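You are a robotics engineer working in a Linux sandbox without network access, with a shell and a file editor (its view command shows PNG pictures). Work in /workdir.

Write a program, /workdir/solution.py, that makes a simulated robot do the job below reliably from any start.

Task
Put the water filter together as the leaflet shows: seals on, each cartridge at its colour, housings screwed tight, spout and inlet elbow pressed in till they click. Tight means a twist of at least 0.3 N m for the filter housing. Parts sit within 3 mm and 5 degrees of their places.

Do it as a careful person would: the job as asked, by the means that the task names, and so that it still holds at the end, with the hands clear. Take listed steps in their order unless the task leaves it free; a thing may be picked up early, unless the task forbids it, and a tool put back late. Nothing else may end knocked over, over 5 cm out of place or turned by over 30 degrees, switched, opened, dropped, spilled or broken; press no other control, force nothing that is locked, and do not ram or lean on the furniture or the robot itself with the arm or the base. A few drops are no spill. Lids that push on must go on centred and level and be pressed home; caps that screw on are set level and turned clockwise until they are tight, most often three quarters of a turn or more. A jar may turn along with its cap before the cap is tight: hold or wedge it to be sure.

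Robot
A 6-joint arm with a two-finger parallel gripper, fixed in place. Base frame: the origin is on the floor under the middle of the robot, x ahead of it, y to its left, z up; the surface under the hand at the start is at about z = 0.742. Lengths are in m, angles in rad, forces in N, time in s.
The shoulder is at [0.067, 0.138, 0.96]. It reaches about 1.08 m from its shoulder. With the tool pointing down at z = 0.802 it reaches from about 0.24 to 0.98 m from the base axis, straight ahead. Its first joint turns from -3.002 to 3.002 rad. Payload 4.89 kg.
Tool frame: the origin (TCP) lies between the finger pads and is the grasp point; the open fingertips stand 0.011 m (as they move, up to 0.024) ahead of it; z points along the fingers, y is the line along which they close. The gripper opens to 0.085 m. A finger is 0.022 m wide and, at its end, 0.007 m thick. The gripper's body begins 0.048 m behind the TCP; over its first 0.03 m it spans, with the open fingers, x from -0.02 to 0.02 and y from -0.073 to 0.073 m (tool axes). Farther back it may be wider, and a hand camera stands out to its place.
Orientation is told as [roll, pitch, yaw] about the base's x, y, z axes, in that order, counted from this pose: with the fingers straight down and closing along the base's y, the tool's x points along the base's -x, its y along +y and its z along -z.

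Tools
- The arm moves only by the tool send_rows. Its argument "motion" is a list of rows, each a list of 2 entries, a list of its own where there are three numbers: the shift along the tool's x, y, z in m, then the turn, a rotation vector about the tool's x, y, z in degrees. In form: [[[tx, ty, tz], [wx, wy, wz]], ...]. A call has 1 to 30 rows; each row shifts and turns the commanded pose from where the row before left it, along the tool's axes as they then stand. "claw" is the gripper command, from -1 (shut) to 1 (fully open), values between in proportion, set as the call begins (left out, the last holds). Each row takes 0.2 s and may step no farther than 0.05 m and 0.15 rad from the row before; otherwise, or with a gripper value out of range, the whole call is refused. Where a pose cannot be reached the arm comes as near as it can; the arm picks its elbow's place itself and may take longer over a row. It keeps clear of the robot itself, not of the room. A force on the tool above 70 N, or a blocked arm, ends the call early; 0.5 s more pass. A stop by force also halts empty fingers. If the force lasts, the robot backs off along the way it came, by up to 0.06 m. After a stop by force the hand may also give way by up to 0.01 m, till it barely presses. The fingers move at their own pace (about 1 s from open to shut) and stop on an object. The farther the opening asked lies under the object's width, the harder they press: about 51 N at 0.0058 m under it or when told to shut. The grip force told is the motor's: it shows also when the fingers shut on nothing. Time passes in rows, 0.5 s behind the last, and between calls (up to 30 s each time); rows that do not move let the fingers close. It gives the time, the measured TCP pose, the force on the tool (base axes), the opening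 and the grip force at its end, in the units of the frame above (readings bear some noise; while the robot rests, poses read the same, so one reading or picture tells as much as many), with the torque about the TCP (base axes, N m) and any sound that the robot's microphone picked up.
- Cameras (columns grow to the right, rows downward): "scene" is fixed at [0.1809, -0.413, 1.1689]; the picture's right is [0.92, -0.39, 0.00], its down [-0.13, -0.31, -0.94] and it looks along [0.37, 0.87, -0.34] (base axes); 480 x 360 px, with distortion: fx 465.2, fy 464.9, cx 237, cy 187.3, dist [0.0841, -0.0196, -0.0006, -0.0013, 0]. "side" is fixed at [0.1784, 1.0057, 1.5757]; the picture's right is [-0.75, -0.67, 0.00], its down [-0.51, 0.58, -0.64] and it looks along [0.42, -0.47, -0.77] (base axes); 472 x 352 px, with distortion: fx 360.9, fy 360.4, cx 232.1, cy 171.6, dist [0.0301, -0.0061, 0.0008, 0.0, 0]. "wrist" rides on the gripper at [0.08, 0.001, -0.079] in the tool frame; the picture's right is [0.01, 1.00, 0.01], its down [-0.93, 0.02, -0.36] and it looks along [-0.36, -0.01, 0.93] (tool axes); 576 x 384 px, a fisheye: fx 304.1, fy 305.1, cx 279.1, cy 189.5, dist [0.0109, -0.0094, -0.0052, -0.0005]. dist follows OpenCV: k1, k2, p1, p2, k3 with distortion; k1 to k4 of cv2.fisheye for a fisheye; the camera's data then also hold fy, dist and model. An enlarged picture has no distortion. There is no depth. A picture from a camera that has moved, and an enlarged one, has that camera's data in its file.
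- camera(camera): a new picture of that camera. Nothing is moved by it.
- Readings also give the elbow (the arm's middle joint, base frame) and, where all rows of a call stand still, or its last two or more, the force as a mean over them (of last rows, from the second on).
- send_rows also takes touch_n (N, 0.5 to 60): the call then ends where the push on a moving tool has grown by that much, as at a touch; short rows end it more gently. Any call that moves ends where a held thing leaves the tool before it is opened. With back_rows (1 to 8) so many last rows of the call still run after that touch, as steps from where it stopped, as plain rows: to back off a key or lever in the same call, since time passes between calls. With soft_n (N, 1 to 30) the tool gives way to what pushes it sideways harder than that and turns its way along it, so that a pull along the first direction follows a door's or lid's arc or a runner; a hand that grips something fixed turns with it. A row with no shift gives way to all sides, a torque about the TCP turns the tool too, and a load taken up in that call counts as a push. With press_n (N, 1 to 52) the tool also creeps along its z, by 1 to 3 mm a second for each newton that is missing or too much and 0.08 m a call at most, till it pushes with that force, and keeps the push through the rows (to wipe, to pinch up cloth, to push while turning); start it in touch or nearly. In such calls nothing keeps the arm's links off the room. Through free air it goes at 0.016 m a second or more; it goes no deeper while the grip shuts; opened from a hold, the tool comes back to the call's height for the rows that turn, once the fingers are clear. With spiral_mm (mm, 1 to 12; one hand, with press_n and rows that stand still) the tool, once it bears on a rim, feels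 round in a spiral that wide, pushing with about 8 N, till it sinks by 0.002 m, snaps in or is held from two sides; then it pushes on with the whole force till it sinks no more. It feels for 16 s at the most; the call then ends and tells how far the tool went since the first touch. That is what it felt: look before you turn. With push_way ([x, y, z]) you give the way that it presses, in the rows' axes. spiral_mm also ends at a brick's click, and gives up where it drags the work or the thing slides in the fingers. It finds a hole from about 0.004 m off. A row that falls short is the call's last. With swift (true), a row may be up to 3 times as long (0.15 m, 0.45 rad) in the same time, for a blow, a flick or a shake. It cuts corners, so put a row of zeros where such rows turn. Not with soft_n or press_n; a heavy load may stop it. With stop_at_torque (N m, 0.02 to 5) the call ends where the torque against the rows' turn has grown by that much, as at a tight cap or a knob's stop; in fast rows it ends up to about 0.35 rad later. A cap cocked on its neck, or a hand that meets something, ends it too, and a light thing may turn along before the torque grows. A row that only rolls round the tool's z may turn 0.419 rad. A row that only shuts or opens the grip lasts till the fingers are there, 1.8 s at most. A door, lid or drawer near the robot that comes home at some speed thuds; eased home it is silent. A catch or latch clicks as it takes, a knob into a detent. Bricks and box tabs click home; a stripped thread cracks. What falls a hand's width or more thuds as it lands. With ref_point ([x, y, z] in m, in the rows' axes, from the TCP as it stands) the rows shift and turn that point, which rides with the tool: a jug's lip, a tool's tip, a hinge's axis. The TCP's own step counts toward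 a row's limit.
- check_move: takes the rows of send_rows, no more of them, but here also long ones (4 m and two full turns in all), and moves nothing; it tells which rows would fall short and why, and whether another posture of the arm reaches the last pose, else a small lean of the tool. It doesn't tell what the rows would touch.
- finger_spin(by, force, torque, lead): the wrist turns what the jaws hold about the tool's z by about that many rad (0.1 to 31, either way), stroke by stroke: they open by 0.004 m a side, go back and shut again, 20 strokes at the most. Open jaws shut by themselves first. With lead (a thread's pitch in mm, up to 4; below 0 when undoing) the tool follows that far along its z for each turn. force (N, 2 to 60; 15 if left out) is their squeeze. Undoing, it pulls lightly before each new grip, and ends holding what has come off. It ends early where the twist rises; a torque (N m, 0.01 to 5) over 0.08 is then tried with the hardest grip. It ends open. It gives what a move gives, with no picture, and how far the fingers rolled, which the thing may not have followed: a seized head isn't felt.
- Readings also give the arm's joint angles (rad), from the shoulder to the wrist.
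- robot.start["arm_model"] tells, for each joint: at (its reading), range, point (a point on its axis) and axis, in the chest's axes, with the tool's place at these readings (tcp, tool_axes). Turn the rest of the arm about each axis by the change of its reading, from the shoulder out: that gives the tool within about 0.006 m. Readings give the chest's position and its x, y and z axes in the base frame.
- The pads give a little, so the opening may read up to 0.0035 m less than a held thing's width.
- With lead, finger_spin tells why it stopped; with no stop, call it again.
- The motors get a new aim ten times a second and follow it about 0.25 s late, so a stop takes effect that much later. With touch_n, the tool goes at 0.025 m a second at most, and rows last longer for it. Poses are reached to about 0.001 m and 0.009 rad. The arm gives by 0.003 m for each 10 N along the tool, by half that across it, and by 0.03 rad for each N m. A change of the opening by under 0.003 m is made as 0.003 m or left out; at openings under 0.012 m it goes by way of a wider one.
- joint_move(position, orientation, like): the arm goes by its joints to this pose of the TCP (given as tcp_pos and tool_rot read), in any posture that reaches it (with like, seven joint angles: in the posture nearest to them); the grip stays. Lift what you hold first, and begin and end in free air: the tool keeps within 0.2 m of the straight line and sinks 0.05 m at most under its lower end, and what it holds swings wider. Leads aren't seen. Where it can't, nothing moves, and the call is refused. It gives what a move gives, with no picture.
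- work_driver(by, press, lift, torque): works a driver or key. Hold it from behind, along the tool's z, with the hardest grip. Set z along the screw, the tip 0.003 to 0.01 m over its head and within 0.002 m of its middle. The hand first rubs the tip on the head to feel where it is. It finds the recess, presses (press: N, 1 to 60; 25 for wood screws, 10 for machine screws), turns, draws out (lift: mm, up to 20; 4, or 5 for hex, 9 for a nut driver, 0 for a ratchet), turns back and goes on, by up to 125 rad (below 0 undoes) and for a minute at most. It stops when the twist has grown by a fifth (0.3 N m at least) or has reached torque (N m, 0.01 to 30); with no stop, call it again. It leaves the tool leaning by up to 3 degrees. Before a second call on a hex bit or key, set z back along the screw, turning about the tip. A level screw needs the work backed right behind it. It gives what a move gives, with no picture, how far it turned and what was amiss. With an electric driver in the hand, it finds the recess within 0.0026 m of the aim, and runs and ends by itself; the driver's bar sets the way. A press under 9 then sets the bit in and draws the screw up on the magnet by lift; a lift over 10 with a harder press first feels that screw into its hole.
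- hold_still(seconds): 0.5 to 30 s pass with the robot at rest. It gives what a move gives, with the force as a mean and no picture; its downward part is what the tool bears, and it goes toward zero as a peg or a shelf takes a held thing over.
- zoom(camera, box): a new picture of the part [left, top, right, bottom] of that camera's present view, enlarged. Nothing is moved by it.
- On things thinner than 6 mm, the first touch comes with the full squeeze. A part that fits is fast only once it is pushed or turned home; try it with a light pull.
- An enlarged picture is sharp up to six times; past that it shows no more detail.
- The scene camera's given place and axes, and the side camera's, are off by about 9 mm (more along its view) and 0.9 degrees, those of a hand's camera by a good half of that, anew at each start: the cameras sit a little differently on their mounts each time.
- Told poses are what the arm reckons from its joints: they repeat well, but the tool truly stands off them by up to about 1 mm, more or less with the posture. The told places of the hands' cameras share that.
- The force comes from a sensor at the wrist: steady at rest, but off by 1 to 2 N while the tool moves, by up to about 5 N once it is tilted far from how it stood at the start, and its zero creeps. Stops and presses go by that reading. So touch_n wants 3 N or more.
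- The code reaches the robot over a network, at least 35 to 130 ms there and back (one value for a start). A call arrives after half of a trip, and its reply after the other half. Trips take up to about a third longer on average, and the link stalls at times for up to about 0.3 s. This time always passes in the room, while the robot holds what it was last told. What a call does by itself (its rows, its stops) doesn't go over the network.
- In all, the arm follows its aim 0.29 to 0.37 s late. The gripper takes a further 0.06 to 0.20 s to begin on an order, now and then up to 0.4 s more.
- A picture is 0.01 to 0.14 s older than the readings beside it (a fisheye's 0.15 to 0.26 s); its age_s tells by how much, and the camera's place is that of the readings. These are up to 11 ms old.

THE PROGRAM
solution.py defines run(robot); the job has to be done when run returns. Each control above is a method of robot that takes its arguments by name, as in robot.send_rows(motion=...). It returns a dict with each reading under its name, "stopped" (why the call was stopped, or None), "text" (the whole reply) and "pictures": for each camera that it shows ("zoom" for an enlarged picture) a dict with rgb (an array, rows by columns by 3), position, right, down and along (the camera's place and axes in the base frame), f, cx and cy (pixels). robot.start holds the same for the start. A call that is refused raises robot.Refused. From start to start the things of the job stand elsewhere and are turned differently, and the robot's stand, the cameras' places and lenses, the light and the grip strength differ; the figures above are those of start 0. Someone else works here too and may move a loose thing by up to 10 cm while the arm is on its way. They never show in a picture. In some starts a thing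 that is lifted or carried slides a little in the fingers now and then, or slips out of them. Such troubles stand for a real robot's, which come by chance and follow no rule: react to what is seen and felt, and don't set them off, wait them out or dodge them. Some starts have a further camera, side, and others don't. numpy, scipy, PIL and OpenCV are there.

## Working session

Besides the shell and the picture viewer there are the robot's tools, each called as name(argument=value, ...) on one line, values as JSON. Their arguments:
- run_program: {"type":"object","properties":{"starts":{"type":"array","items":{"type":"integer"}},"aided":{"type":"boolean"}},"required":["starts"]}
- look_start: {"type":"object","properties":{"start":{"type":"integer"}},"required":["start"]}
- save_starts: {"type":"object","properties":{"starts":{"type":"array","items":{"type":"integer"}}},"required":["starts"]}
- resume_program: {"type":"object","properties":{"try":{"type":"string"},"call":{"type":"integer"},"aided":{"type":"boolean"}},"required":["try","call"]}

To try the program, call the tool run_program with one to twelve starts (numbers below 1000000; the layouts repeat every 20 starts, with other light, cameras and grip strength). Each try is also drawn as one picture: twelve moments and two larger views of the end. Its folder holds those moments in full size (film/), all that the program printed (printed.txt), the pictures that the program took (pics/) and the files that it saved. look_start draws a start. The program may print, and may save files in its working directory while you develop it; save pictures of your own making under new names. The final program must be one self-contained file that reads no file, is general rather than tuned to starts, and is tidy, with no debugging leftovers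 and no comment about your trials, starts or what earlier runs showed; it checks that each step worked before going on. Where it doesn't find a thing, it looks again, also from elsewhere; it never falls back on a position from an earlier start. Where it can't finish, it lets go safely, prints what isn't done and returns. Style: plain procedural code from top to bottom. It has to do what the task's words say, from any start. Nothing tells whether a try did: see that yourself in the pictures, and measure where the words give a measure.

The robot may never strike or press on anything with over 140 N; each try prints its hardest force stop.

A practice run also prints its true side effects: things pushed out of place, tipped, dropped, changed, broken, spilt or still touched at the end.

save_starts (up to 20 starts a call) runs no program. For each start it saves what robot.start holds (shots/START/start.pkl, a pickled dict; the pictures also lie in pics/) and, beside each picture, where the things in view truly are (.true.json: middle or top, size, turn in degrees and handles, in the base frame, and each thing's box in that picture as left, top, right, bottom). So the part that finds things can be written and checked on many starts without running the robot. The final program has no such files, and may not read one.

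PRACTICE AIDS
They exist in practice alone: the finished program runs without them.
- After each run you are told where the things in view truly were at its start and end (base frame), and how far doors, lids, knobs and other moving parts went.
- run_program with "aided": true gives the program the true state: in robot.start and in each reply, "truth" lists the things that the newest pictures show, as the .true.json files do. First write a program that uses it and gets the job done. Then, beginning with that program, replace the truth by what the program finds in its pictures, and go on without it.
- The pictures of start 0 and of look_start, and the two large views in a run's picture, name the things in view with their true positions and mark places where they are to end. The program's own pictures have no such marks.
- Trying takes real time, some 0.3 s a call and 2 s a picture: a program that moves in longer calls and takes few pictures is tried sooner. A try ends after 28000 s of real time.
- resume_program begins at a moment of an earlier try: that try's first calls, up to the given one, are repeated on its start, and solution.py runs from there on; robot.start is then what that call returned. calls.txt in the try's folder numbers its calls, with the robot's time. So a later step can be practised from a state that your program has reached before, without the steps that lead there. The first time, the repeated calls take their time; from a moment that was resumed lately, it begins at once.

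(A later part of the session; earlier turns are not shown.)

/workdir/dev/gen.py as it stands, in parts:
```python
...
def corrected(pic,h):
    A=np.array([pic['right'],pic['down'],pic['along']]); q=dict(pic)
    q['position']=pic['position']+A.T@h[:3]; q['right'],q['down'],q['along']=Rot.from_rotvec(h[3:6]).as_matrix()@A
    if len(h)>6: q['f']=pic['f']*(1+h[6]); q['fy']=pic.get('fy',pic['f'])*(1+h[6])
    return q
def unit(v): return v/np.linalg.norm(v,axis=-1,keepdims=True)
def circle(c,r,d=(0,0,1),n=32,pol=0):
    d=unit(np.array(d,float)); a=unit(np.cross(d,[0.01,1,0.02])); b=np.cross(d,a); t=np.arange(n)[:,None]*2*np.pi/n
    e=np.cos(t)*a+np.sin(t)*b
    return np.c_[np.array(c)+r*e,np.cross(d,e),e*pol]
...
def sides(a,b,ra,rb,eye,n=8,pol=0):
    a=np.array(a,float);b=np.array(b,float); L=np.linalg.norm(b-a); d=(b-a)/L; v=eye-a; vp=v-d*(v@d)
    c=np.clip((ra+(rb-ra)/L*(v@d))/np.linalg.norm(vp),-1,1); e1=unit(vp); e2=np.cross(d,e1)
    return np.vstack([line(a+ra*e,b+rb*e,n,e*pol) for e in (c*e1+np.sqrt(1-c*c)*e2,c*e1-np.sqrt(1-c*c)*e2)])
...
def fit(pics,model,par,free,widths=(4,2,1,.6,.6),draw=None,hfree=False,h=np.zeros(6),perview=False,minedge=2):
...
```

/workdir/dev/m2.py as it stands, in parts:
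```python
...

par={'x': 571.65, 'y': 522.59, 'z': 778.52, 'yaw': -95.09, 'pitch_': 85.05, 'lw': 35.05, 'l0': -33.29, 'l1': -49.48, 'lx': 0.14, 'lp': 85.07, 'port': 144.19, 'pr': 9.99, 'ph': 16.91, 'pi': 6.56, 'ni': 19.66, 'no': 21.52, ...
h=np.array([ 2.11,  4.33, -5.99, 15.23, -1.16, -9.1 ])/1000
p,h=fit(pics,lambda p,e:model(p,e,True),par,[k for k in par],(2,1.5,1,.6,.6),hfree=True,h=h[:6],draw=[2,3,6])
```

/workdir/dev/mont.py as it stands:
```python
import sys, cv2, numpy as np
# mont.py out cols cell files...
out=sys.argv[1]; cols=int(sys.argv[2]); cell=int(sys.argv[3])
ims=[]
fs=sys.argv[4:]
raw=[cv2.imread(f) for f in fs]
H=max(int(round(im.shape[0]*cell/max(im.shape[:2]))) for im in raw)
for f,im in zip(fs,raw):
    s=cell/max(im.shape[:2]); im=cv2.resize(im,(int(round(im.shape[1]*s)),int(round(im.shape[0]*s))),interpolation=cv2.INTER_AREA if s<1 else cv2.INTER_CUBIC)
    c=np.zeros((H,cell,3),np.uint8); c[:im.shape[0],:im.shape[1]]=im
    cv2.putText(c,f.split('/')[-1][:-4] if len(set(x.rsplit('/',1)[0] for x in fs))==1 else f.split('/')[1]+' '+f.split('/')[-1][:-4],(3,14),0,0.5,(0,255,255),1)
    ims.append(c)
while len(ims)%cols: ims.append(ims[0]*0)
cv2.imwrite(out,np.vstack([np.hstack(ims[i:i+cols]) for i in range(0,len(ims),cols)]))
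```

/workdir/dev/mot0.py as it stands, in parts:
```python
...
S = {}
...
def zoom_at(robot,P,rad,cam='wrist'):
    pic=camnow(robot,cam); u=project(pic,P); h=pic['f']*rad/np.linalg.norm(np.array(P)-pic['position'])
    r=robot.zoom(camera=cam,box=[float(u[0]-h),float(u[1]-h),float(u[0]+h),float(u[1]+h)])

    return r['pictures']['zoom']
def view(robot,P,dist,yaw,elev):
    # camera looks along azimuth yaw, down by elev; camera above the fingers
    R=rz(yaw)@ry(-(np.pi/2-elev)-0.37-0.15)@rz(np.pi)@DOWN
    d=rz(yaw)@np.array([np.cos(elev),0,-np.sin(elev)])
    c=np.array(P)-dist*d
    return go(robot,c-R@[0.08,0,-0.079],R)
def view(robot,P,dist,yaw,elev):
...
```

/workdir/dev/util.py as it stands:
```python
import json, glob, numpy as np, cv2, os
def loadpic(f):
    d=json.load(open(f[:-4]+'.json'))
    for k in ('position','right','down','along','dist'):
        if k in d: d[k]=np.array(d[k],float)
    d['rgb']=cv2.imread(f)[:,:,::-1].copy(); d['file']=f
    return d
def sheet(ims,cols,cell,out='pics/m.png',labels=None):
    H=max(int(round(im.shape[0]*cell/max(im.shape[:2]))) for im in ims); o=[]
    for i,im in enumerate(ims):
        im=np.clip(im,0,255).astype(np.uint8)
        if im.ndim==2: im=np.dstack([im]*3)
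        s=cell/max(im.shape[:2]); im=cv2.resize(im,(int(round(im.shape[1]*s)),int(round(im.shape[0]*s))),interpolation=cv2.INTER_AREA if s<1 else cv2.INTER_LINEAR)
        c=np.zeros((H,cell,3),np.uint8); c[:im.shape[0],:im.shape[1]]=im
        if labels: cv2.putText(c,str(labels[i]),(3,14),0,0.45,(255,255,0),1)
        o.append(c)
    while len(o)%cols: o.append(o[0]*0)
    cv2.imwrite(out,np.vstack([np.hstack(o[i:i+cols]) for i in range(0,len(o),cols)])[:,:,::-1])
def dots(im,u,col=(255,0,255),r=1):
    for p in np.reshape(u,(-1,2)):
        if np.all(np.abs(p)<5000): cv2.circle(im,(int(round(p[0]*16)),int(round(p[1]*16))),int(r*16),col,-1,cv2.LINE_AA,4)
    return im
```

View /workdir/pics/m.png

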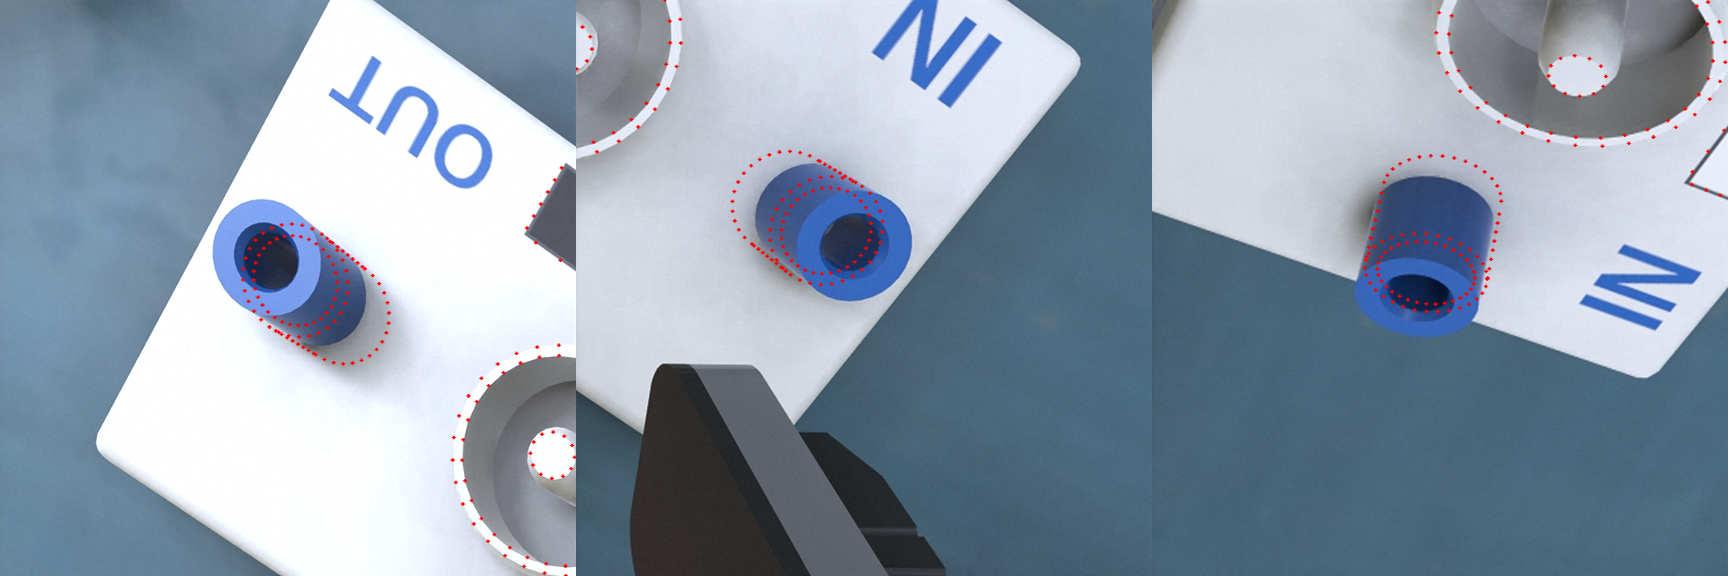

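```bash
cd /workdir; sed -i "s/'port': 144.19/'port': 150/; s/'pz': -0.79/'pz':-.3/; s/,draw=\[2,3,6\]//" dev/m2.py; python3 dev/m2.py
cat dev/mot0.py > solution.py; cat >> solution.py <<'E'
def run(robot):
    S['r']=robot.start
    for P,rad in [([0.566,0.072,0.76],0.085),([0.53,0.224,0.77],0.07),([0.721,0.527,0.76],0.04),([0.813,0.673,0.751],0.04),([0.656,0.789,0.80],0.06),([0.424,0.643,0.80],0.06)]:
        a=np.arctan2(P[1],P[0])
        for yaw,elev,dist in [(0,1.57,0.25),(1.3,1.05,0.25),(0,1.0,0.27),(-1.3,1.05,0.25)]:
            view(robot,P,dist,a*.5+yaw,elev); S['r']=robot.hold_still(seconds=0.5)
            zoom_at(robot,P,rad)
E
```

```text
{'x': 571.65, 'y': 522.58, 'z': 778.49, 'yaw': -95.11, 'pitch_': 84.98, 'lw': 35.04, 'l0': -33.25, 'l1': -49.45, 'lx': 0.1, 'lp': 85.03, 'port': 149.88, 'pr': 10.16, 'ph': 17.6, 'pi': 6.1, 'ni': 19.64, 'no': 21.5, 'nh': 15.54, 'sh': 21.56, 'sr': 4.22, 'py': -0.0, 'py2': 0.03, 'px': 0.02, 'pz': -0.48} [ 2.12  4.31 -5.67 15.12 -1.   -9.54]
med [0.06 0.14 0.12 0.13 0.15 0.09 0.07 0.06 0.05 0.08 0.05 0.11 0.11 0.11
 0.08 0.09 0.04 0.1  0.05 0.07 0.11 0.11 0.13 0.1  0.06 0.1  0.04 0.06
 0.05]
```

run_program(starts=[0], aided=true)

```text
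start 0: the program crashed; ended at 59 s after 51 calls; force stops 0; side effects: none; picture: runs/006_start0/film.png
truly, at the start (base frame, m): filter base middle [0.572, 0.523, 0.771], turned -95.0 degrees; housing seal middle [0.716, 0.601, 0.76], turned -86.0 degrees; white filter cartridge middle [0.424, 0.643, 0.79], turned 133.0 degrees; housing seal middle [0.721, 0.527, 0.76], turned -86.0 degrees; blue filter cartridge middle [0.656, 0.789, 0.79], turned 106.0 degrees; housing seal middle [0.727, 0.453, 0.76], turned -86.0 degrees; black filter cartridge middle [0.444, 0.793, 0.79], turned -148.0 degrees; filter housing middle [0.53, 0.224, 0.77], turned -73.0 degrees; filter housing middle [0.721, 0.165, 0.77], turned 101.0 degrees; filter housing middle [0.776, 0.351, 0.77], turned 17.0 degrees; filter spout middle [0.566, 0.072, 0.76], turned -130.0 degrees; inlet elbow middle [0.813, 0.673, 0.751], turned 128.0 degrees; spout holder middle [0.587, 0.068, 0.758], turned 96.0 degrees
truly, at the end (base frame, m): filter base middle [0.572, 0.523, 0.771], turned -95.0 degrees; housing seal middle [0.716, 0.601, 0.76], turned -86.0 degrees; white filter cartridge middle [0.424, 0.643, 0.79], turned 133.0 degrees; housing seal middle [0.721, 0.527, 0.76], turned -86.0 degrees; blue filter cartridge middle [0.656, 0.789, 0.79], turned 106.0 degrees; housing seal middle [0.727, 0.453, 0.76], turned -86.0 degrees; black filter cartridge middle [0.444, 0.793, 0.79], turned -148.0 degrees; filter housing middle [0.53, 0.224, 0.77], turned -73.0 degrees; filter housing middle [0.721, 0.165, 0.77], turned 101.0 degrees; filter housing middle [0.776, 0.351, 0.77], turned 17.0 degrees; filter spout middle [0.566, 0.072, 0.76], turned -130.0 degrees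; inlet elbow middle [0.813, 0.673, 0.751], turned 128.0 degrees; elbow holder middle [0.755, 0.786, 0.758], turned 95.0 degrees; leaflet middle [0.95, 0.565, 0.867], turned -87.0 degrees; seal holder middle [0.721, 0.527, 0.75], turned -86.0 degrees
Traceback (most recent call last):
  File "solution.py", line 68, in run
    zoom_at(robot,P,rad)
    ~~~~~~~^^^^^^^^^^^^^
  File "solution.py", line 45, in zoom_at
    r=robot.zoom(camera=cam,box=[float(u[0]-h),float(u[1]-h),float(u[0]+h),float(u[1]+h)])
Refused: -55.413497276252386 is not a number from 0 to 384
```

```bash
cd /workdir; python3 dev/mont.py pics/m.png 8 220 runs/006_start0/pics/*zoom.png
```

```text
(no output)
```

View /workdir/pics/m.png

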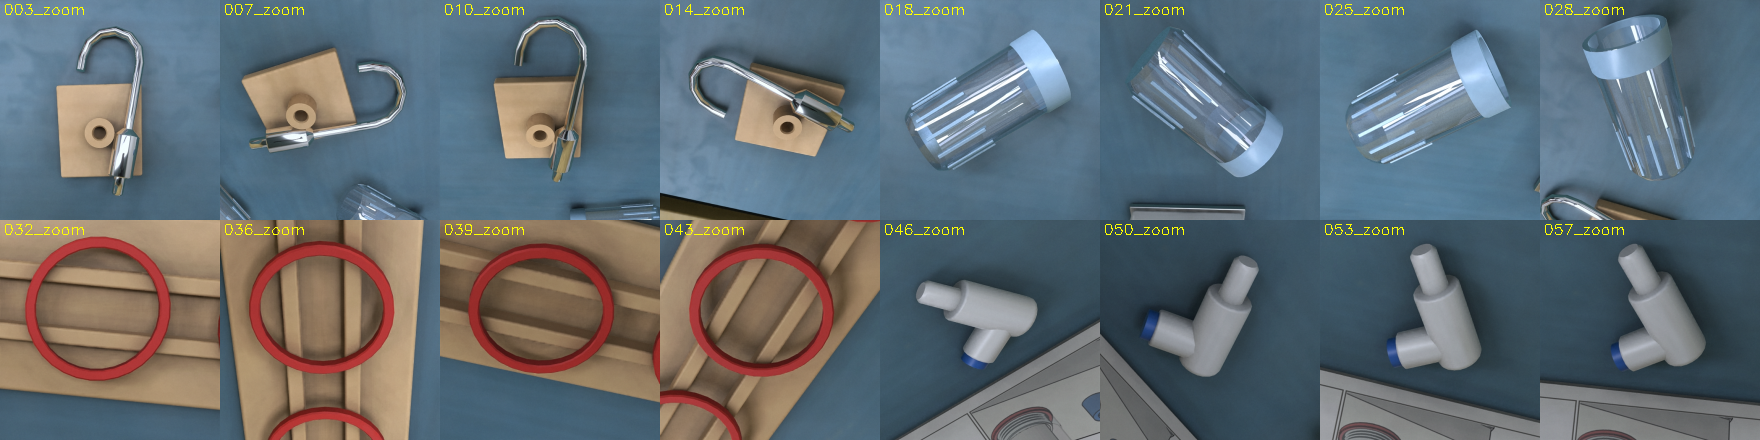

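```bash
cd /workdir; cat > dev/m3.py <<'E'
from gen import *
import gen
pics=[loadpic(f) for f in sorted(glob.glob('runs/006_start0/pics/*zoom.png'))]
h=np.array([ 2.12,  4.31, -5.67, 15.12, -1.,   -9.54])/1000
def back(pic,u,z):
    q=corrected(pic,h); u=np.array(u)*576/220; d=q['along']+q['right']*(u[0]-q['cx'])/q['f']+q['down']*(u[1]-q['cy'])/q['f']
    return (q['position']+d*(z/1000-q['position'][2])/d[2])*1000
def frame(tip,top,side):
    z=unit(top-tip); y=unit(np.cross(z,side-tip)); return dict(x=tip[0],y=tip[1],z=tip[2],yaw=0,pitch=0,roll=0,R0=np.c_[np.cross(y,z),y,z])
def build(cones,rings,eye):
    E=[sides(a,b,ra,rb,eye,n=max(2,int(np.linalg.norm(np.subtract(a,b))/2))) for a,b,ra,rb,ri in cones]+[circle(*r) for r in rings]
    return np.vstack(E),cones
Z=lambda z:[0,0,z]
out=[]
gen.sheet=lambda ims,*a:out.extend(ims)
pose=['x','y','z','yaw','pitch','roll']
def spout(p,eye):
    C=[(Z(0),Z(1.5),3.8,p['rs'],0),(Z(1.5),Z(p['z1']),p['rs'],p['rs'],0),(Z(p['z1']),Z(p['z2']),p['rb'],p['rb'],0),(Z(p['z2']),Z(p['z3']),p['rb'],p['r3'],0),(Z(p['z3']),Z(p['z4']),p['rt'],p['rt'],0)]
    P=[[p['R']*(1-np.cos(t)),0,p['z4']+p['R']*np.sin(t)] for t in np.linspace(0,np.pi,9)]+[[2*p['R'],0,p['z5']]]
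    C+=[(a,b,p['rt'],p['rt'],0) for a,b in zip(P,P[1:])]
    return build(C,[(Z(0),3.8,Z(1),16),(Z(p['z1']),p['rb']),(Z(p['z2']),p['rb']),(P[-1],p['rt'],Z(1),12)],eye)
p=frame(back(pics[0],(118,195),775),back(pics[0],(139,60),757),back(pics[0],(81,68),748)); sh=dict(rs=4.8,z1=15,z2=48,z3=53,r3=5,rb=11,z4=117,z5=106,rt=4,R=26)
p.update(sh); p,_=fit(pics[:4],spout,p,pose,(8,6,4,3),h=h); p,_=fit(pics[:4],spout,p,pose+list(sh),(3,2,1.5,1,1),h=h,draw=[0,3])
def housing(p,eye):
    C=[(Z(0),Z(p['z1']),p['ro'],p['ro'],p['ri'])]
    E,_=build(C+[(Z(p['z1']),Z(55),p['rb'],p['rb'],0),(Z(p['z2']),Z(p['z3']),p['rb'],p['r3'],0)],[(Z(0),p['ro']),(Z(0),p['ri']),(Z(p['z1']),p['ro']),(Z(p['z3']),p['r3'])],eye)
    return E,C
p=frame(back(pics[4],(170,58),769),back(pics[4],(42,143),769),back(pics[4],(0,0),769)); sh=dict(z1=17,ro=27.2,ri=24.5,rb=25.5,z2=96,z3=105,r3=20)
p.update(sh); p,_=fit(pics[4:8],housing,p,pose,(8,6,4,3),h=h); p,_=fit(pics[4:8],housing,p,pose+list(sh),(3,2,1.5,1,1),h=h,draw=[0,3],minedge=1)
def seal(p,eye):
    return build([(Z(0),Z(p['t']),p['ro'],p['ro'],p['ri'])],[(Z(z),r) for z in (0,p['t']) for r in (p['ro'],p['ri'])],eye)
p=dict(x=721,y=527,z=758,yaw=0,t=4.4,ro=27.5,ri=23.8); p,_=fit(pics[8:12],seal,p,['x','y','z','t','ro','ri'],(2,1,.6),h=h)
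def elbow(p,eye):
    X=lambda x:[x,0,p['za']]
    C=[(Z(0),Z(1.5),p['r0'],p['rs'],0),(Z(1.5),Z(p['z1']),p['rs'],p['rs'],0),(Z(p['z1']),Z(p['z2']),p['rb'],p['rb'],0),(X(0),X(p['x1']),p['ra'],p['ra'],0),(X(p['x1']),X(p['x2']),p['rc'],p['rc'],0)]
    return build(C,[(Z(0),p['r0'],Z(1),16),(Z(p['z1']),p['rb']),(Z(p['z2']),p['rb']),(X(p['x1']),p['ra'],[1,0,0]),(X(p['x2']),p['rc'],[1,0,0])],eye)
p=frame(back(pics[14],(102,30),751),back(pics[14],(140,140),751),back(pics[14],(70,134),751)); sh=dict(r0=3.8,rs=4.8,z1=16,z2=50,rb=9,za=41,x1=22.5,x2=26,ra=7.5,rc=5.7)
p.update(sh); p,_=fit(pics[12:16],elbow,p,pose,(6,4,3),h=h); p,_=fit(pics[12:16],elbow,p,pose+list(sh),(3,2,1.5,1,.6),h=h,draw=[0,1])
sheet(out,3,576)
E
python3 dev/m3.py
```

```text
{'x': 638.61, 'y': 86.69, 'z': 773.6, 'yaw': 0.18, 'pitch': -0.67, 'roll': 4.25} [ 2.12  4.31 -5.67 15.12 -1.   -9.54]
med [0.73 0.7  0.54 0.48]Traceback (most recent call last):
  File "/workdir/dev/m3.py", line 23, in <module>
    p.update(sh); p,_=fit(pics[:4],spout,p,pose,(8,6,4,3),h=h); p,_=fit(pics[:4],spout,p,pose+list(sh),(3,2,1.5,1,1),h=h,draw=[0,3])
                                                                    ~~~^^^^^^^^^^^^^^^^^^^^^^^^^^^^^^^^^^^^^^^^^^^^^^^^^^^^^^^^^^^^^
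  File "/workdir/dev/gen.py", line 56, in fit
    x0=x.copy(); r0=res(x); J=np.array([(res(x+e*1e-3)-r0)/1e-3 for e in np.eye(len(x))]).T; dx=0*x
                                         ~~~^^^^^^^^^^
  File "/workdir/dev/gen.py", line 55, in <lambda>
    res=lambda x:np.concatenate([((px(x,i)[ok]-v)*n).sum(1)/k for i,(ok,n,v,k) in enumerate(obs)]+[(x-x0)*.003,x[nx:]*.2])
                                   ~~~~~~~^^^^
IndexError: boolean index did not match indexed array along axis 0; size of axis is 296 but size of corresponding boolean axis is 298
```

View /workdir/pics/m.png

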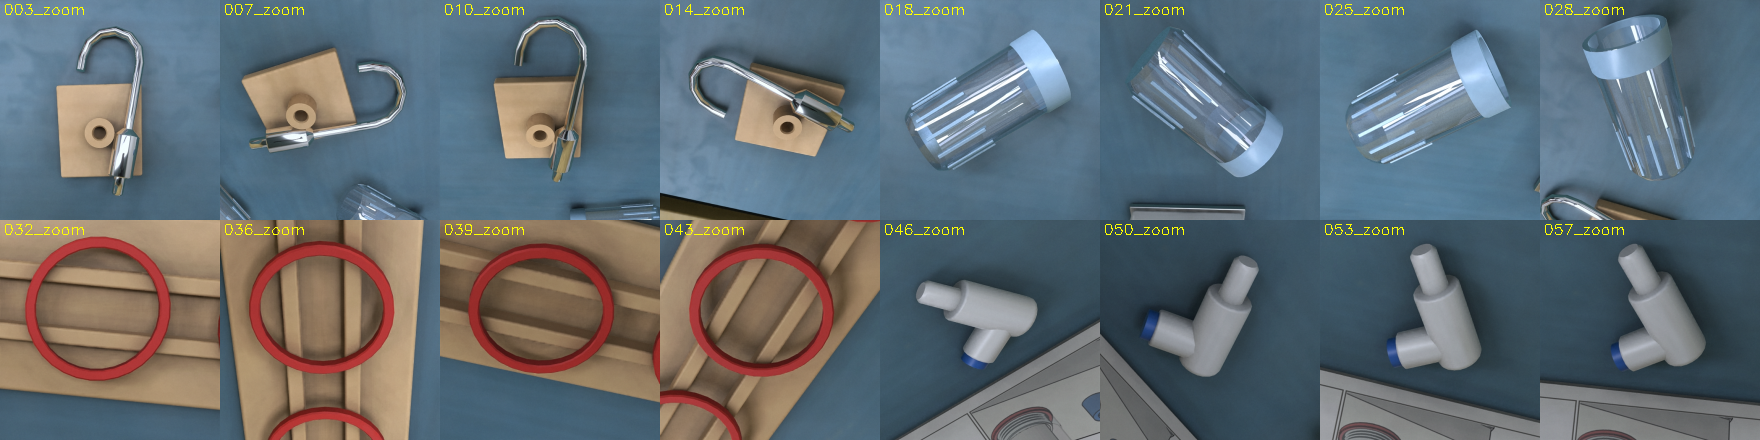

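```bash
cd /workdir; sed -i 's/n=max(2,int(np.linalg.norm(np.subtract(a,b))\/2))/n=7/; s/sheet(out,3,576)/sheet(out,3,500)/' dev/m3.py; python3 dev/m3.py | sed 's/\[ 2.12.*//'
```

```text
{'x': 638.47, 'y': 86.77, 'z': 773.66, 'yaw': 0.56, 'pitch': -1.25, 'roll': 4.04} 
med [0.76 0.61 0.76 0.5 ]
{'x': 639.59, 'y': 86.37, 'z': 774.03, 'yaw': -0.28, 'pitch': -1.17, 'roll': 1.87, 'rs': 4.95, 'z1': 16.22, 'z2': 51.63, 'z3': 67.42, 'r3': -20.33, 'rb': 10.87, 'z4': 117.28, 'z5': 104.8, 'rt': 3.14, 'R': 26.19} 
med [0.25 0.29 0.3  0.23]
{'x': 495.16, 'y': 262.52, 'z': 769.19, 'yaw': -2.92, 'pitch': 7.65, 'roll': -7.18} 
med [0.54 0.69 0.37 0.43]
{'x': 495.03, 'y': 262.69, 'z': 769.41, 'yaw': -4.29, 'pitch': 15.24, 'roll': -15.37, 'z1': 17.75, 'ro': 27.07, 'ri': 27.08, 'rb': 25.91, 'z2': 97.03, 'z3': 103.95, 'r3': 22.71} 
med [0.11 0.12 0.1  0.13]
{'x': 721.28, 'y': 526.44, 'z': 757.45, 't': 3.36, 'ro': 27.51, 'ri': 23.46} 
med [0.05 0.09 0.05 0.05]
{'x': 788.36, 'y': 663.8, 'z': 751.32, 'yaw': 1.29, 'pitch': 4.56, 'roll': 1.79} 
med [0.37 0.17 0.35 0.29]
{'x': 788.52, 'y': 664.06, 'z': 750.6, 'yaw': 0.97, 'pitch': 2.61, 'roll': 4.25, 'r0': 3.76, 'rs': 4.99, 'z1': 16.0, 'z2': 48.32, 'rb': 8.73, 'za': 40.01, 'x1': 21.84, 'x2': 26.14, 'ra': 7.33, 'rc': 5.92} 
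med [0.23 0.1  0.16 0.08]
```

View /workdir/pics/m.png

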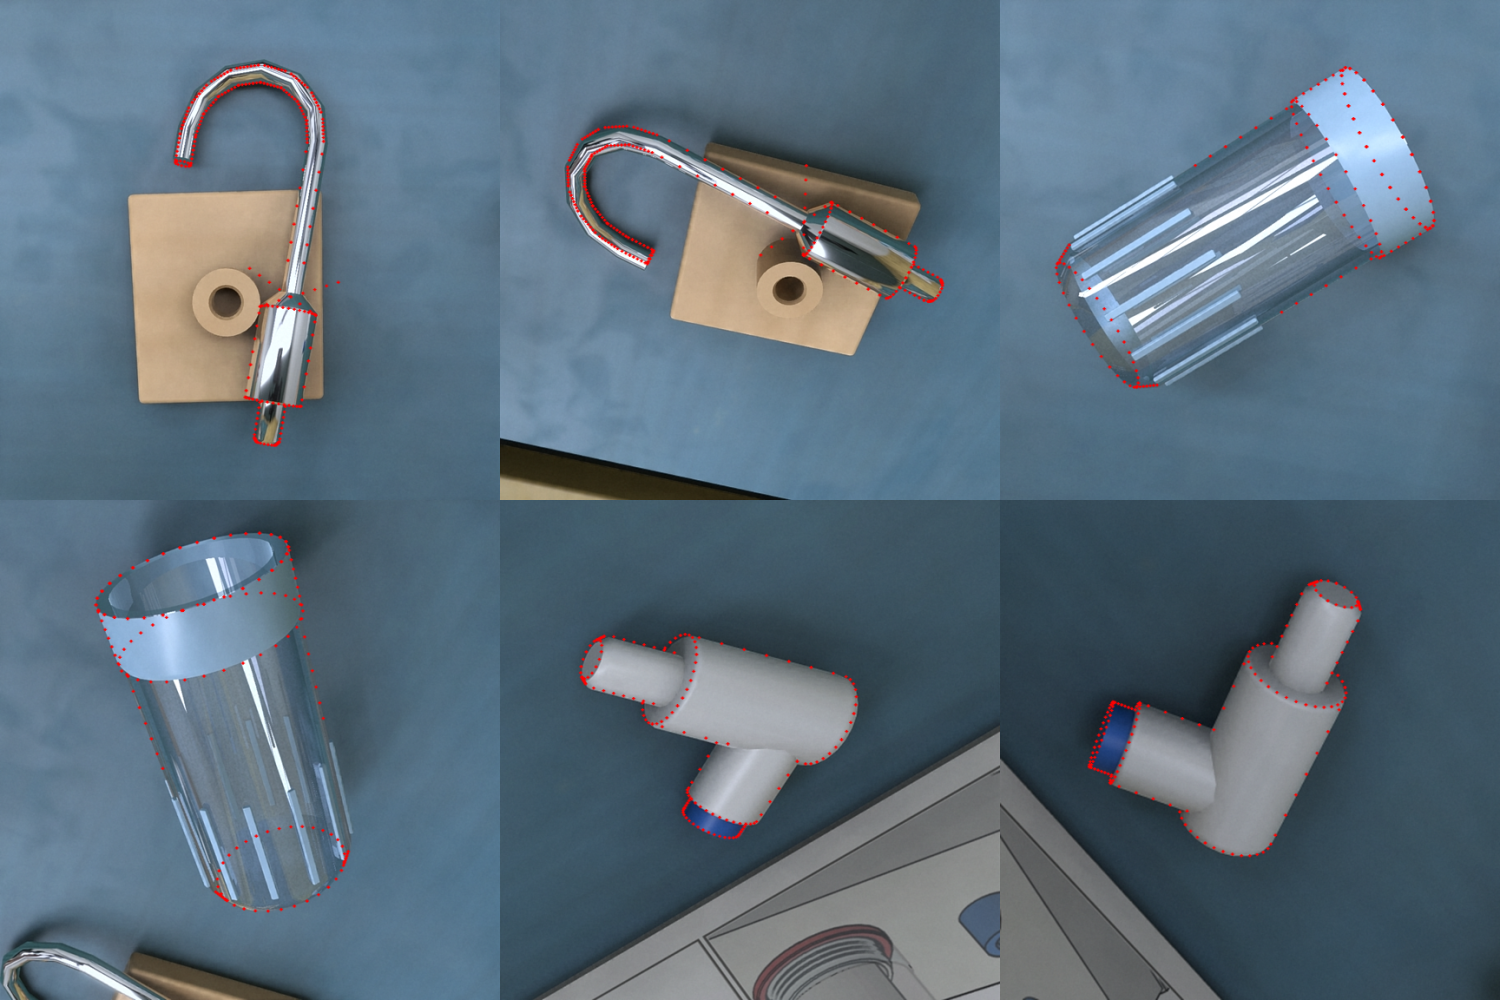

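```bash
cd /workdir
cat > dev/mot1.py <<'E'
import numpy as np, cv2, pickle
from types import SimpleNamespace
from scipy.spatial.transform import Rotation as Rot
from numpy.linalg import inv, norm
J=SimpleNamespace()
def shift(x=0,y=0,z=0):
    T=np.eye(4); T[:3,3]=x,y,z; return T
def turn(ax,a):
    T=np.eye(4); T[:3,:3]=Rot.from_euler(ax,a).as_matrix(); return T
DOWN=np.diag([-1.,1,-1,1])
def note(r):
    J.r=r; J.T=shift(*r['tcp_pos'])@turn('xyz',r['tool_rot']); return r
def say(tag):
    r=J.r; extra=[l for l in r['text'].split('\n') if not l.startswith(('clock','tcp_pos','tool_rot','ft_force','wrist_t','opening','finger_f','joint','elbow','chest','stops so'))]
    print(tag,np.round(np.array(r['tcp_pos'])*1000,1),r['ft_force'],r['wrist_torque'],r['opening'],r['finger_force'],'|'.join(extra))
def go(T,step=.04,rstep=.14,width=None,rest=0,**kw):
    if width is not None: kw['claw']=float(np.clip(width/.0425-1,-1,1))
    D=inv(J.T)@T; rv=Rot.from_matrix(D[:3,:3]).as_rotvec()
    if norm(rv)<.008: rv*=0
    n=int(max(1,np.ceil(norm(D[:3,3])/step),np.ceil(norm(rv)/rstep)))
    rows=[[Rot.from_rotvec(-rv*i/n).apply(D[:3,3]/n).tolist(),np.degrees(rv/n).tolist()] for i in range(n)]+[[[0,0,0],[0,0,0]]]*rest
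    for i in range(0,len(rows),30):
        note(J.robot.send_rows(motion=rows[i:i+30],**kw))
        if J.r['stopped']: break
    return J.r
def goto(T,**kw):
    go(T,**kw)
    if J.r['stopped']: say('STOP')
    for k in range(2):
        if norm(J.T[:3,3]-T[:3,3])>.0004: go(T)
def grip(w):
    note(J.robot.send_rows(motion=[[[0,0,0],[0,0,0]]]*3,claw=float(np.clip(w/.0425-1,-1,1))))
def tip(w): return -0.0325+np.sqrt(.057**2-(w/2-.0055)**2)
def up(T,h): return shift(0,0,h)@T
def project(pic,P):
    q=(np.array(P)-pic['position'])@np.array([pic['right'],pic['down'],pic['along']]).T
    if pic.get('model')=='fisheye':
        r=np.hypot(*q[:2]); xy=q[:2]*np.arctan2(r,q[2])/r
    else: xy=q[:2]/q[2]
    return xy*pic['f']+[pic['cx'],pic['cy']]
def zoom(P,rad,cam='wrist'):
    pic=dict(J.robot.start['pictures'][cam]); s=J.robot.start
    if cam=='wrist':
        M=J.T@inv(shift(*s['tcp_pos'])@turn('xyz',s['tool_rot'])@DOWN)
        pic['position']=M[:3,:3]@pic['position']+M[:3,3]
        for k in ('right','down','along'): pic[k]=M[:3,:3]@pic[k]
    u=project(pic,P); h=pic['f']*rad/norm(np.array(P)-pic['position']); H,W=pic['rgb'].shape[:2]
    return J.robot.zoom(camera=cam,box=np.clip([u[0]-h,u[1]-h,u[0]+h,u[1]+h],0,[W,H,W,H]).tolist())
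def note(r):
    J.r=r; J.T=shift(*r['tcp_pos'])@turn('xyz',r['tool_rot'])@DOWN; return r
BASE=shift(.57165,.52258,.778)@turn('z',np.radians(-95.11))
E
cat dev/mot1.py > solution.py; cat >> solution.py <<'E'
def run(robot):
    J.robot=robot; note(robot.start)
    G=shift(.72128,.52644,.757+tip(.055))@turn('z',np.radians(94))@DOWN
    goto(up(G,.12),width=.066); goto(G); say('at')
    for w in (.058,.0545):
        grip(w); say(f'grip {w}')
    zoom([.72128,.52644,.76],.04)
    goto(up(G,.1)); say('lift'); zoom((J.T@shift(0,0,.018))[:3,3],.04)
    if 1:
        goto(G); grip(.051); say('grip51'); goto(up(G,.1)); say('lift'); zoom((J.T@shift(0,0,.018))[:3,3],.04)
    P=BASE@shift(0,0,tip(.055))@turn('z',np.pi)@DOWN
    goto(up(P,.08)); goto(up(P,.022)); zoom((J.T@shift(0,0,.018))[:3,3],.04)
    for z in (.017,.014,.011,.008,.005,.002,-.001):
        go(up(P,z),rest=2); say(f'z {z}')
    zoom((J.T@shift(0,0,.018))[:3,3],.04); zoom(BASE[:3,3],.06,'scene')
    grip(.065); goto(up(P,.08)); zoom(BASE[:3,3],.04); zoom(BASE[:3,3],.06,'scene')
    G=shift(.656,.789,.838-.012)@turn('z',.8)@DOWN
    goto(up(P,.2)); goto(up(G,.1),width=.06); zoom([.656,.789,.80],.06); goto(G); grip(0); say('cart'); goto(up(G,.12)); say('lift'); zoom((J.T@shift(0,0,.03))[:3,3],.06)
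    P=BASE@shift(0,0,.084)@turn('z',np.pi)@DOWN
    goto(up(P,.08)); goto(up(P,.026))
    for z in (.02,.016,.012,.008,.005,.002,-.001,-.004):
        go(up(P,z),rest=2); say(f'z {z}')
    grip(.06); goto(up(P,.1)); zoom(BASE[:3,3]+[0,0,.04],.08,'scene')
E
```

```text
(no output)
```

run_program(starts=[0], aided=true)

```text
start 0: the program ran to its end; ended at 72 s after 72 calls; force stops 0; side effects: none; picture: runs/007_start0/film.png
truly, at the start (base frame, m): filter base middle [0.572, 0.523, 0.771], turned -95.0 degrees; housing seal middle [0.716, 0.601, 0.76], turned -86.0 degrees; white filter cartridge middle [0.424, 0.643, 0.79], turned 133.0 degrees; housing seal middle [0.721, 0.527, 0.76], turned -86.0 degrees; blue filter cartridge middle [0.656, 0.789, 0.79], turned 106.0 degrees; housing seal middle [0.727, 0.453, 0.76], turned -86.0 degrees; black filter cartridge middle [0.444, 0.793, 0.79], turned -148.0 degrees; filter housing middle [0.53, 0.224, 0.77], turned -73.0 degrees; filter housing middle [0.721, 0.165, 0.77], turned 101.0 degrees; filter housing middle [0.776, 0.351, 0.77], turned 17.0 degrees; filter spout middle [0.566, 0.072, 0.76], turned -130.0 degrees; inlet elbow middle [0.813, 0.673, 0.751], turned 128.0 degrees; spout holder middle [0.587, 0.068, 0.758], turned 96.0 degrees
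truly, at the end (base frame, m): filter base middle [0.572, 0.523, 0.771], turned -95.0 degrees; housing seal middle [0.716, 0.601, 0.76], turned -86.0 degrees; white filter cartridge middle [0.424, 0.643, 0.79], turned 133.0 degrees; housing seal middle [0.72, 0.526, 0.76], turned -85.0 degrees; blue filter cartridge middle [0.656, 0.789, 0.79], turned 106.0 degrees; housing seal middle [0.727, 0.453, 0.76], turned -86.0 degrees; black filter cartridge middle [0.444, 0.793, 0.79], turned -148.0 degrees; filter housing middle [0.53, 0.224, 0.77], turned -73.0 degrees; filter housing middle [0.721, 0.165, 0.77], turned 101.0 degrees; filter housing middle [0.776, 0.351, 0.77], turned 17.0 degrees; filter spout middle [0.566, 0.072, 0.76], turned -130.0 degrees; inlet elbow middle [0.813, 0.673, 0.751], turned 128.0 degrees; seal holder middle [0.721, 0.527, 0.75], turned -86.0 degrees; elbow holder middle [0.755, 0.786, 0.758], turned 95.0 degrees; leaflet middle [0.95, 0.565, 0.867], turned -87.0 degrees
at [721.4 526.1 776.9] [0.2, 0.2, 0.5] [-0.03, 0.02, 0.0] 0.0663 0.0 
grip 0.058 [721.4 526.3 777.6] [-0.3, 0.1, 0.2] [-0.01, -0.05, 0.0] 0.0585 0.1 mean force: [-0.1, -0.09, 0.15]
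grip 0.0545 [721.4 526.4 777.6] [-0.3, 0.1, 0.0] [-0.01, -0.05, 0.0] 0.0543 0.0 mean force: [-0.21, -0.18, 0.07]
lift [721.3 526.6 877.2] [-0.3, -0.2, -0.2] [0.03, -0.04, 0.0] 0.0543 0.1 
grip51 [722.  526.  777.1] [-0.6, -0.4, 0.1] [0.05, -0.07, 0.0] 0.0513 0.1 mean force: [-0.31, -0.14, -0.01]
lift [721.9 526.2 876.5] [-0.2, -0.1, -0.1] [0.01, -0.02, 0.02] 0.0513 0.1 
z 0.017 [571.4 521.9 815.4] [0.1, 0.0, 1.1] [0.0, 0.02, 0.01] 0.0513 0.3 mean force: [0.1, 0.02, 0.68]
z 0.014 [571.6 523.  812. ] [-0.6, -0.1, 0.2] [0.01, -0.08, 0.01] 0.0513 0.1 mean force: [-0.29, -0.07, 0.23]
z 0.011 [572.  522.8 808.7] [-0.2, -0.1, 0.7] [0.02, -0.03, 0.01] 0.0513 0.0 mean force: [-0.18, -0.15, 0.34]
z 0.008 [571.5 521.9 805.7] [0.1, -0.2, 0.4] [0.02, 0.02, 0.01] 0.0513 0.1 mean force: [-0.06, 0.06, 0.31]
z 0.005 [572.  522.9 803.7] [-0.4, 0.1, 0.2] [-0.01, -0.05, 0.01] 0.0513 0.0 mean force: [-0.38, -0.09, 0.42]
z 0.002 [571.7 522.1 799.5] [0.0, -0.2, 0.7] [0.03, 0.01, 0.01] 0.0513 0.1 mean force: [0.07, -0.17, 0.54]
z -0.001 [571.5 523.2 799.1] [0.4, -1.1, 2.7] [0.05, 0.04, 0.03] 0.0513 0.0 mean force: [0.29, -0.83, 2.78]
cart [626.5 705.1 930.6] [-0.1, -0.7, -0.1] [0.1, 0.0, 0.01] 0.0 39.9 mean force: [-0.14, -0.57, 0.26]
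lift [626.  708.9 931.1] [-0.3, -0.4, -0.9] [0.06, -0.04, -0.01] 0.0 39.2 out of reach, approached as far as the arm can: row 1 (row 1: joint 3 at its end (1 is at the shoulder); short by 0.028 m and 0.052 rad)
z 0.02 [571.2 521.9 881.4] [0.1, 0.1, 0.2] [-0.01, 0.03, 0.01] 0.0 39.1 mean force: [-0.09, 0.17, 0.02]
z 0.016 [572.4 522.7 878.8] [-0.3, -0.2, -0.1] [0.03, -0.04, 0.01] 0.0 40.1 mean force: [-0.36, -0.07, 0.02]
z 0.012 [571.5 523.  873.5] [-0.3, -0.2, 0.3] [0.03, -0.03, 0.01] 0.0 39.8 mean force: [-0.15, -0.21, 0.36]
z 0.008 [571.2 522.  870.5] [-0.3, 0.1, 0.1] [-0.01, -0.03, 0.01] 0.0 39.3 mean force: [-0.16, -0.07, 0.21]
z 0.005 [572.4 522.7 866.4] [-0.6, -0.4, 0.3] [0.05, -0.07, 0.02] 0.0 39.8 mean force: [-0.32, -0.23, 0.09]
z 0.002 [571.4 523.  864.4] [-0.2, 0.1, 0.2] [-0.01, -0.02, 0.0] 0.0 39.3 mean force: [-0.05, -0.12, 0.16]
z -0.001 [571.2 521.9 861.5] [-0.5, 0.2, 0.3] [-0.03, -0.07, 0.01] 0.0 39.3 mean force: [-0.36, 0.12, 0.08]
z -0.004 [571.6 523.1 857.4] [-0.6, -0.1, 0.0] [0.01, -0.08, 0.01] 0.0 38.7 mean force: [-0.38, -0.01, 0.08]
```

```bash
cd /workdir; python3 dev/mont.py pics/m.png 4 380 runs/007_start0/pics/*zoom.png
```

```text
(no output)
```

View /workdir/pics/m.png

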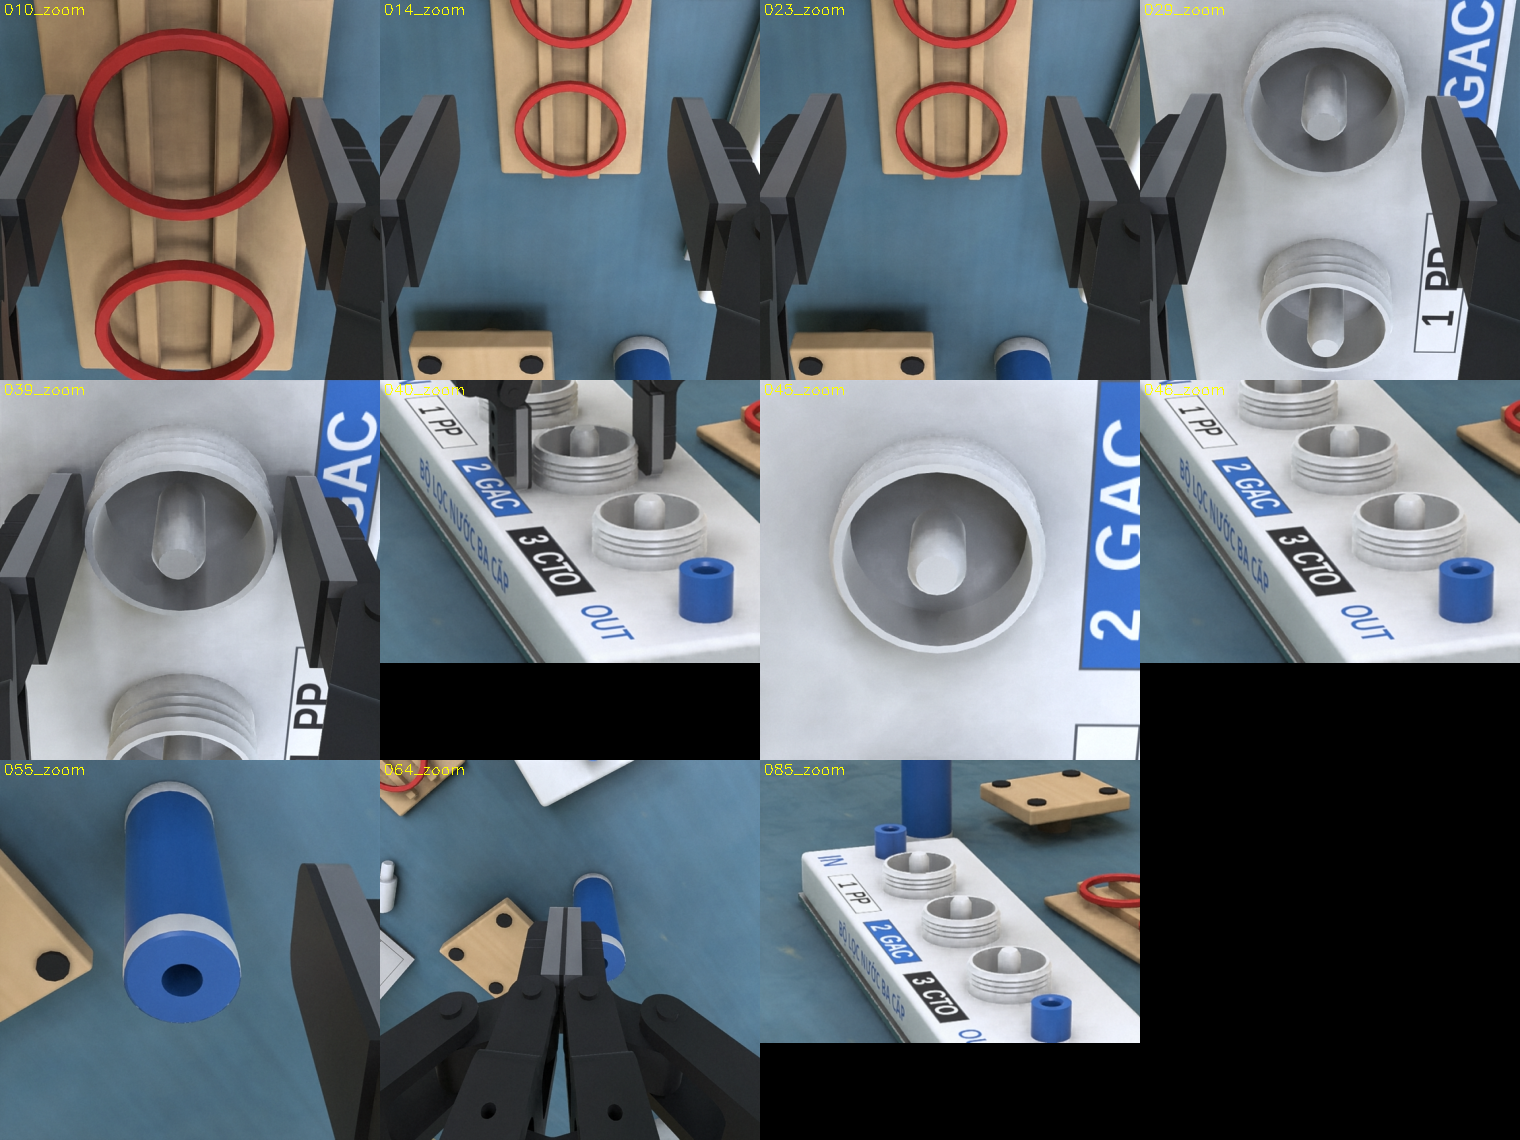

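```bash
cd /workdir; sed -i "s/'stops so'/'stops so','mean force'/" dev/mot1.py; cat dev/mot1.py > solution.py; cat >> solution.py <<'E'
def run(robot):
    J.robot=robot; note(robot.start)
    G=shift(.72128,.52644,.755+tip(.055))@turn('z',np.radians(94))@DOWN
    goto(up(G,.12),width=.066); goto(G); say('at')
    for w in (.056,.052,.048,.044):
        grip(w); say(f'grip {w}')
        if w<.055: go(up(G,.01)); zoom([.72128,.52644,.765],.04); goto(G)
    grip(.066); zoom([.72128,.52644,.765],.04)
    goto(up(G,.03)); grip(.02)
    G=shift(.72128,.52644,.756+tip(.0))@turn('z',np.radians(94))@DOWN@shift(0,.0255,0)
    goto(up(G,.03)); goto(G); grip(0); say('wall'); goto(up(G,.1));  zoom((J.T@shift(0,-.025,.018))[:3,3],.04)
    P=BASE@shift(0,0,tip(.0)-.0015)@turn('z',np.pi)@DOWN@shift(0,.0255,0)
    goto(up(P,.08)); goto(up(P,.024)); zoom((J.T@shift(0,-.025,.018))[:3,3],.04); zoom(BASE[:3,3],.05,'scene')
    go(up(P,.01),touch_n=3); say('touch'); zoom((J.T@shift(0,-.025,.018))[:3,3],.04); zoom(BASE[:3,3],.05,'scene')
    go(up(J.T,.002)); grip(.012);  zoom(BASE[:3,3],.05,'scene'); goto(up(P,.08)); zoom(BASE[:3,3],.04); zoom(BASE[:3,3],.05,'scene')
E
```

```text
(no output)
```

run_program(starts=[0], aided=true)

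```text
start 0: the program ran to its end; ended at 53 s after 56 calls; force stops 0; side effects: none; picture: runs/008_start0/film.png
truly, at the start (base frame, m): filter base middle [0.572, 0.523, 0.771], turned -95.0 degrees; housing seal middle [0.716, 0.601, 0.76], turned -86.0 degrees; white filter cartridge middle [0.424, 0.643, 0.79], turned 133.0 degrees; housing seal middle [0.721, 0.527, 0.76], turned -86.0 degrees; blue filter cartridge middle [0.656, 0.789, 0.79], turned 106.0 degrees; housing seal middle [0.727, 0.453, 0.76], turned -86.0 degrees; black filter cartridge middle [0.444, 0.793, 0.79], turned -148.0 degrees; filter housing middle [0.53, 0.224, 0.77], turned -73.0 degrees; filter housing middle [0.721, 0.165, 0.77], turned 101.0 degrees; filter housing middle [0.776, 0.351, 0.77], turned 17.0 degrees; filter spout middle [0.566, 0.072, 0.76], turned -130.0 degrees; inlet elbow middle [0.813, 0.673, 0.751], turned 128.0 degrees; spout holder middle [0.587, 0.068, 0.758], turned 96.0 degrees
truly, at the end (base frame, m): filter base middle [0.572, 0.523, 0.771], turned -95.0 degrees; housing seal middle [0.716, 0.601, 0.76], turned -86.0 degrees; white filter cartridge middle [0.424, 0.643, 0.79], turned 133.0 degrees; housing seal middle [0.573, 0.523, 0.781], turned -93.0 degrees; blue filter cartridge middle [0.656, 0.789, 0.79], turned 106.0 degrees; housing seal middle [0.727, 0.453, 0.76], turned -86.0 degrees; black filter cartridge middle [0.444, 0.793, 0.79], turned -148.0 degrees; filter housing middle [0.53, 0.224, 0.77], turned -73.0 degrees; filter housing middle [0.721, 0.165, 0.77], turned 101.0 degrees; filter housing middle [0.776, 0.351, 0.77], turned 17.0 degrees; filter spout middle [0.566, 0.072, 0.76], turned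 -130.0 degrees; inlet elbow middle [0.813, 0.673, 0.751], turned 128.0 degrees; seal holder middle [0.721, 0.527, 0.75], turned -86.0 degrees; elbow holder middle [0.755, 0.786, 0.758], turned 95.0 degrees; leaflet middle [0.95, 0.565, 0.867], turned -87.0 degrees
at [720.9 525.8 774.7] [0.2, -0.1, 0.4] [0.01, 0.02, 0.01] 0.0663 0.2 
grip 0.056 [720.9 525.8 774.6] [0.2, -0.2, 0.4] [0.02, 0.03, 0.01] 0.0564 0.0 
grip 0.052 [720.9 525.8 774.6] [0.0, -0.2, 0.6] [0.02, 0.0, 0.01] 0.0525 0.1 
grip 0.048 [721.3 526.7 774.4] [-0.2, -0.6, 0.1] [0.07, -0.03, 0.01] 0.0483 0.1 
grip 0.044 [721.4 526.8 775. ] [-0.6, -0.3, -0.2] [0.02, -0.09, 0.02] 0.0444 0.3 
wall [695.7 525.1 778. ] [-0.3, -0.1, 0.2] [0.02, -0.04, 0.01] 0.006 50.7 
touch [545.9 525.  818.4] [-0.3, 0.2, 0.9] [-0.01, -0.02, 0.0] 0.006 50.4 stopped in row 1: the force on the tool changed by as much as was asked; the commanded pose now lies on the row's line, as far along as the tool got
```

```bash
cd /workdir; python3 dev/mont.py pics/m.png 4 380 runs/008_start0/pics/*zoom.png
```

```text
(no output)
```

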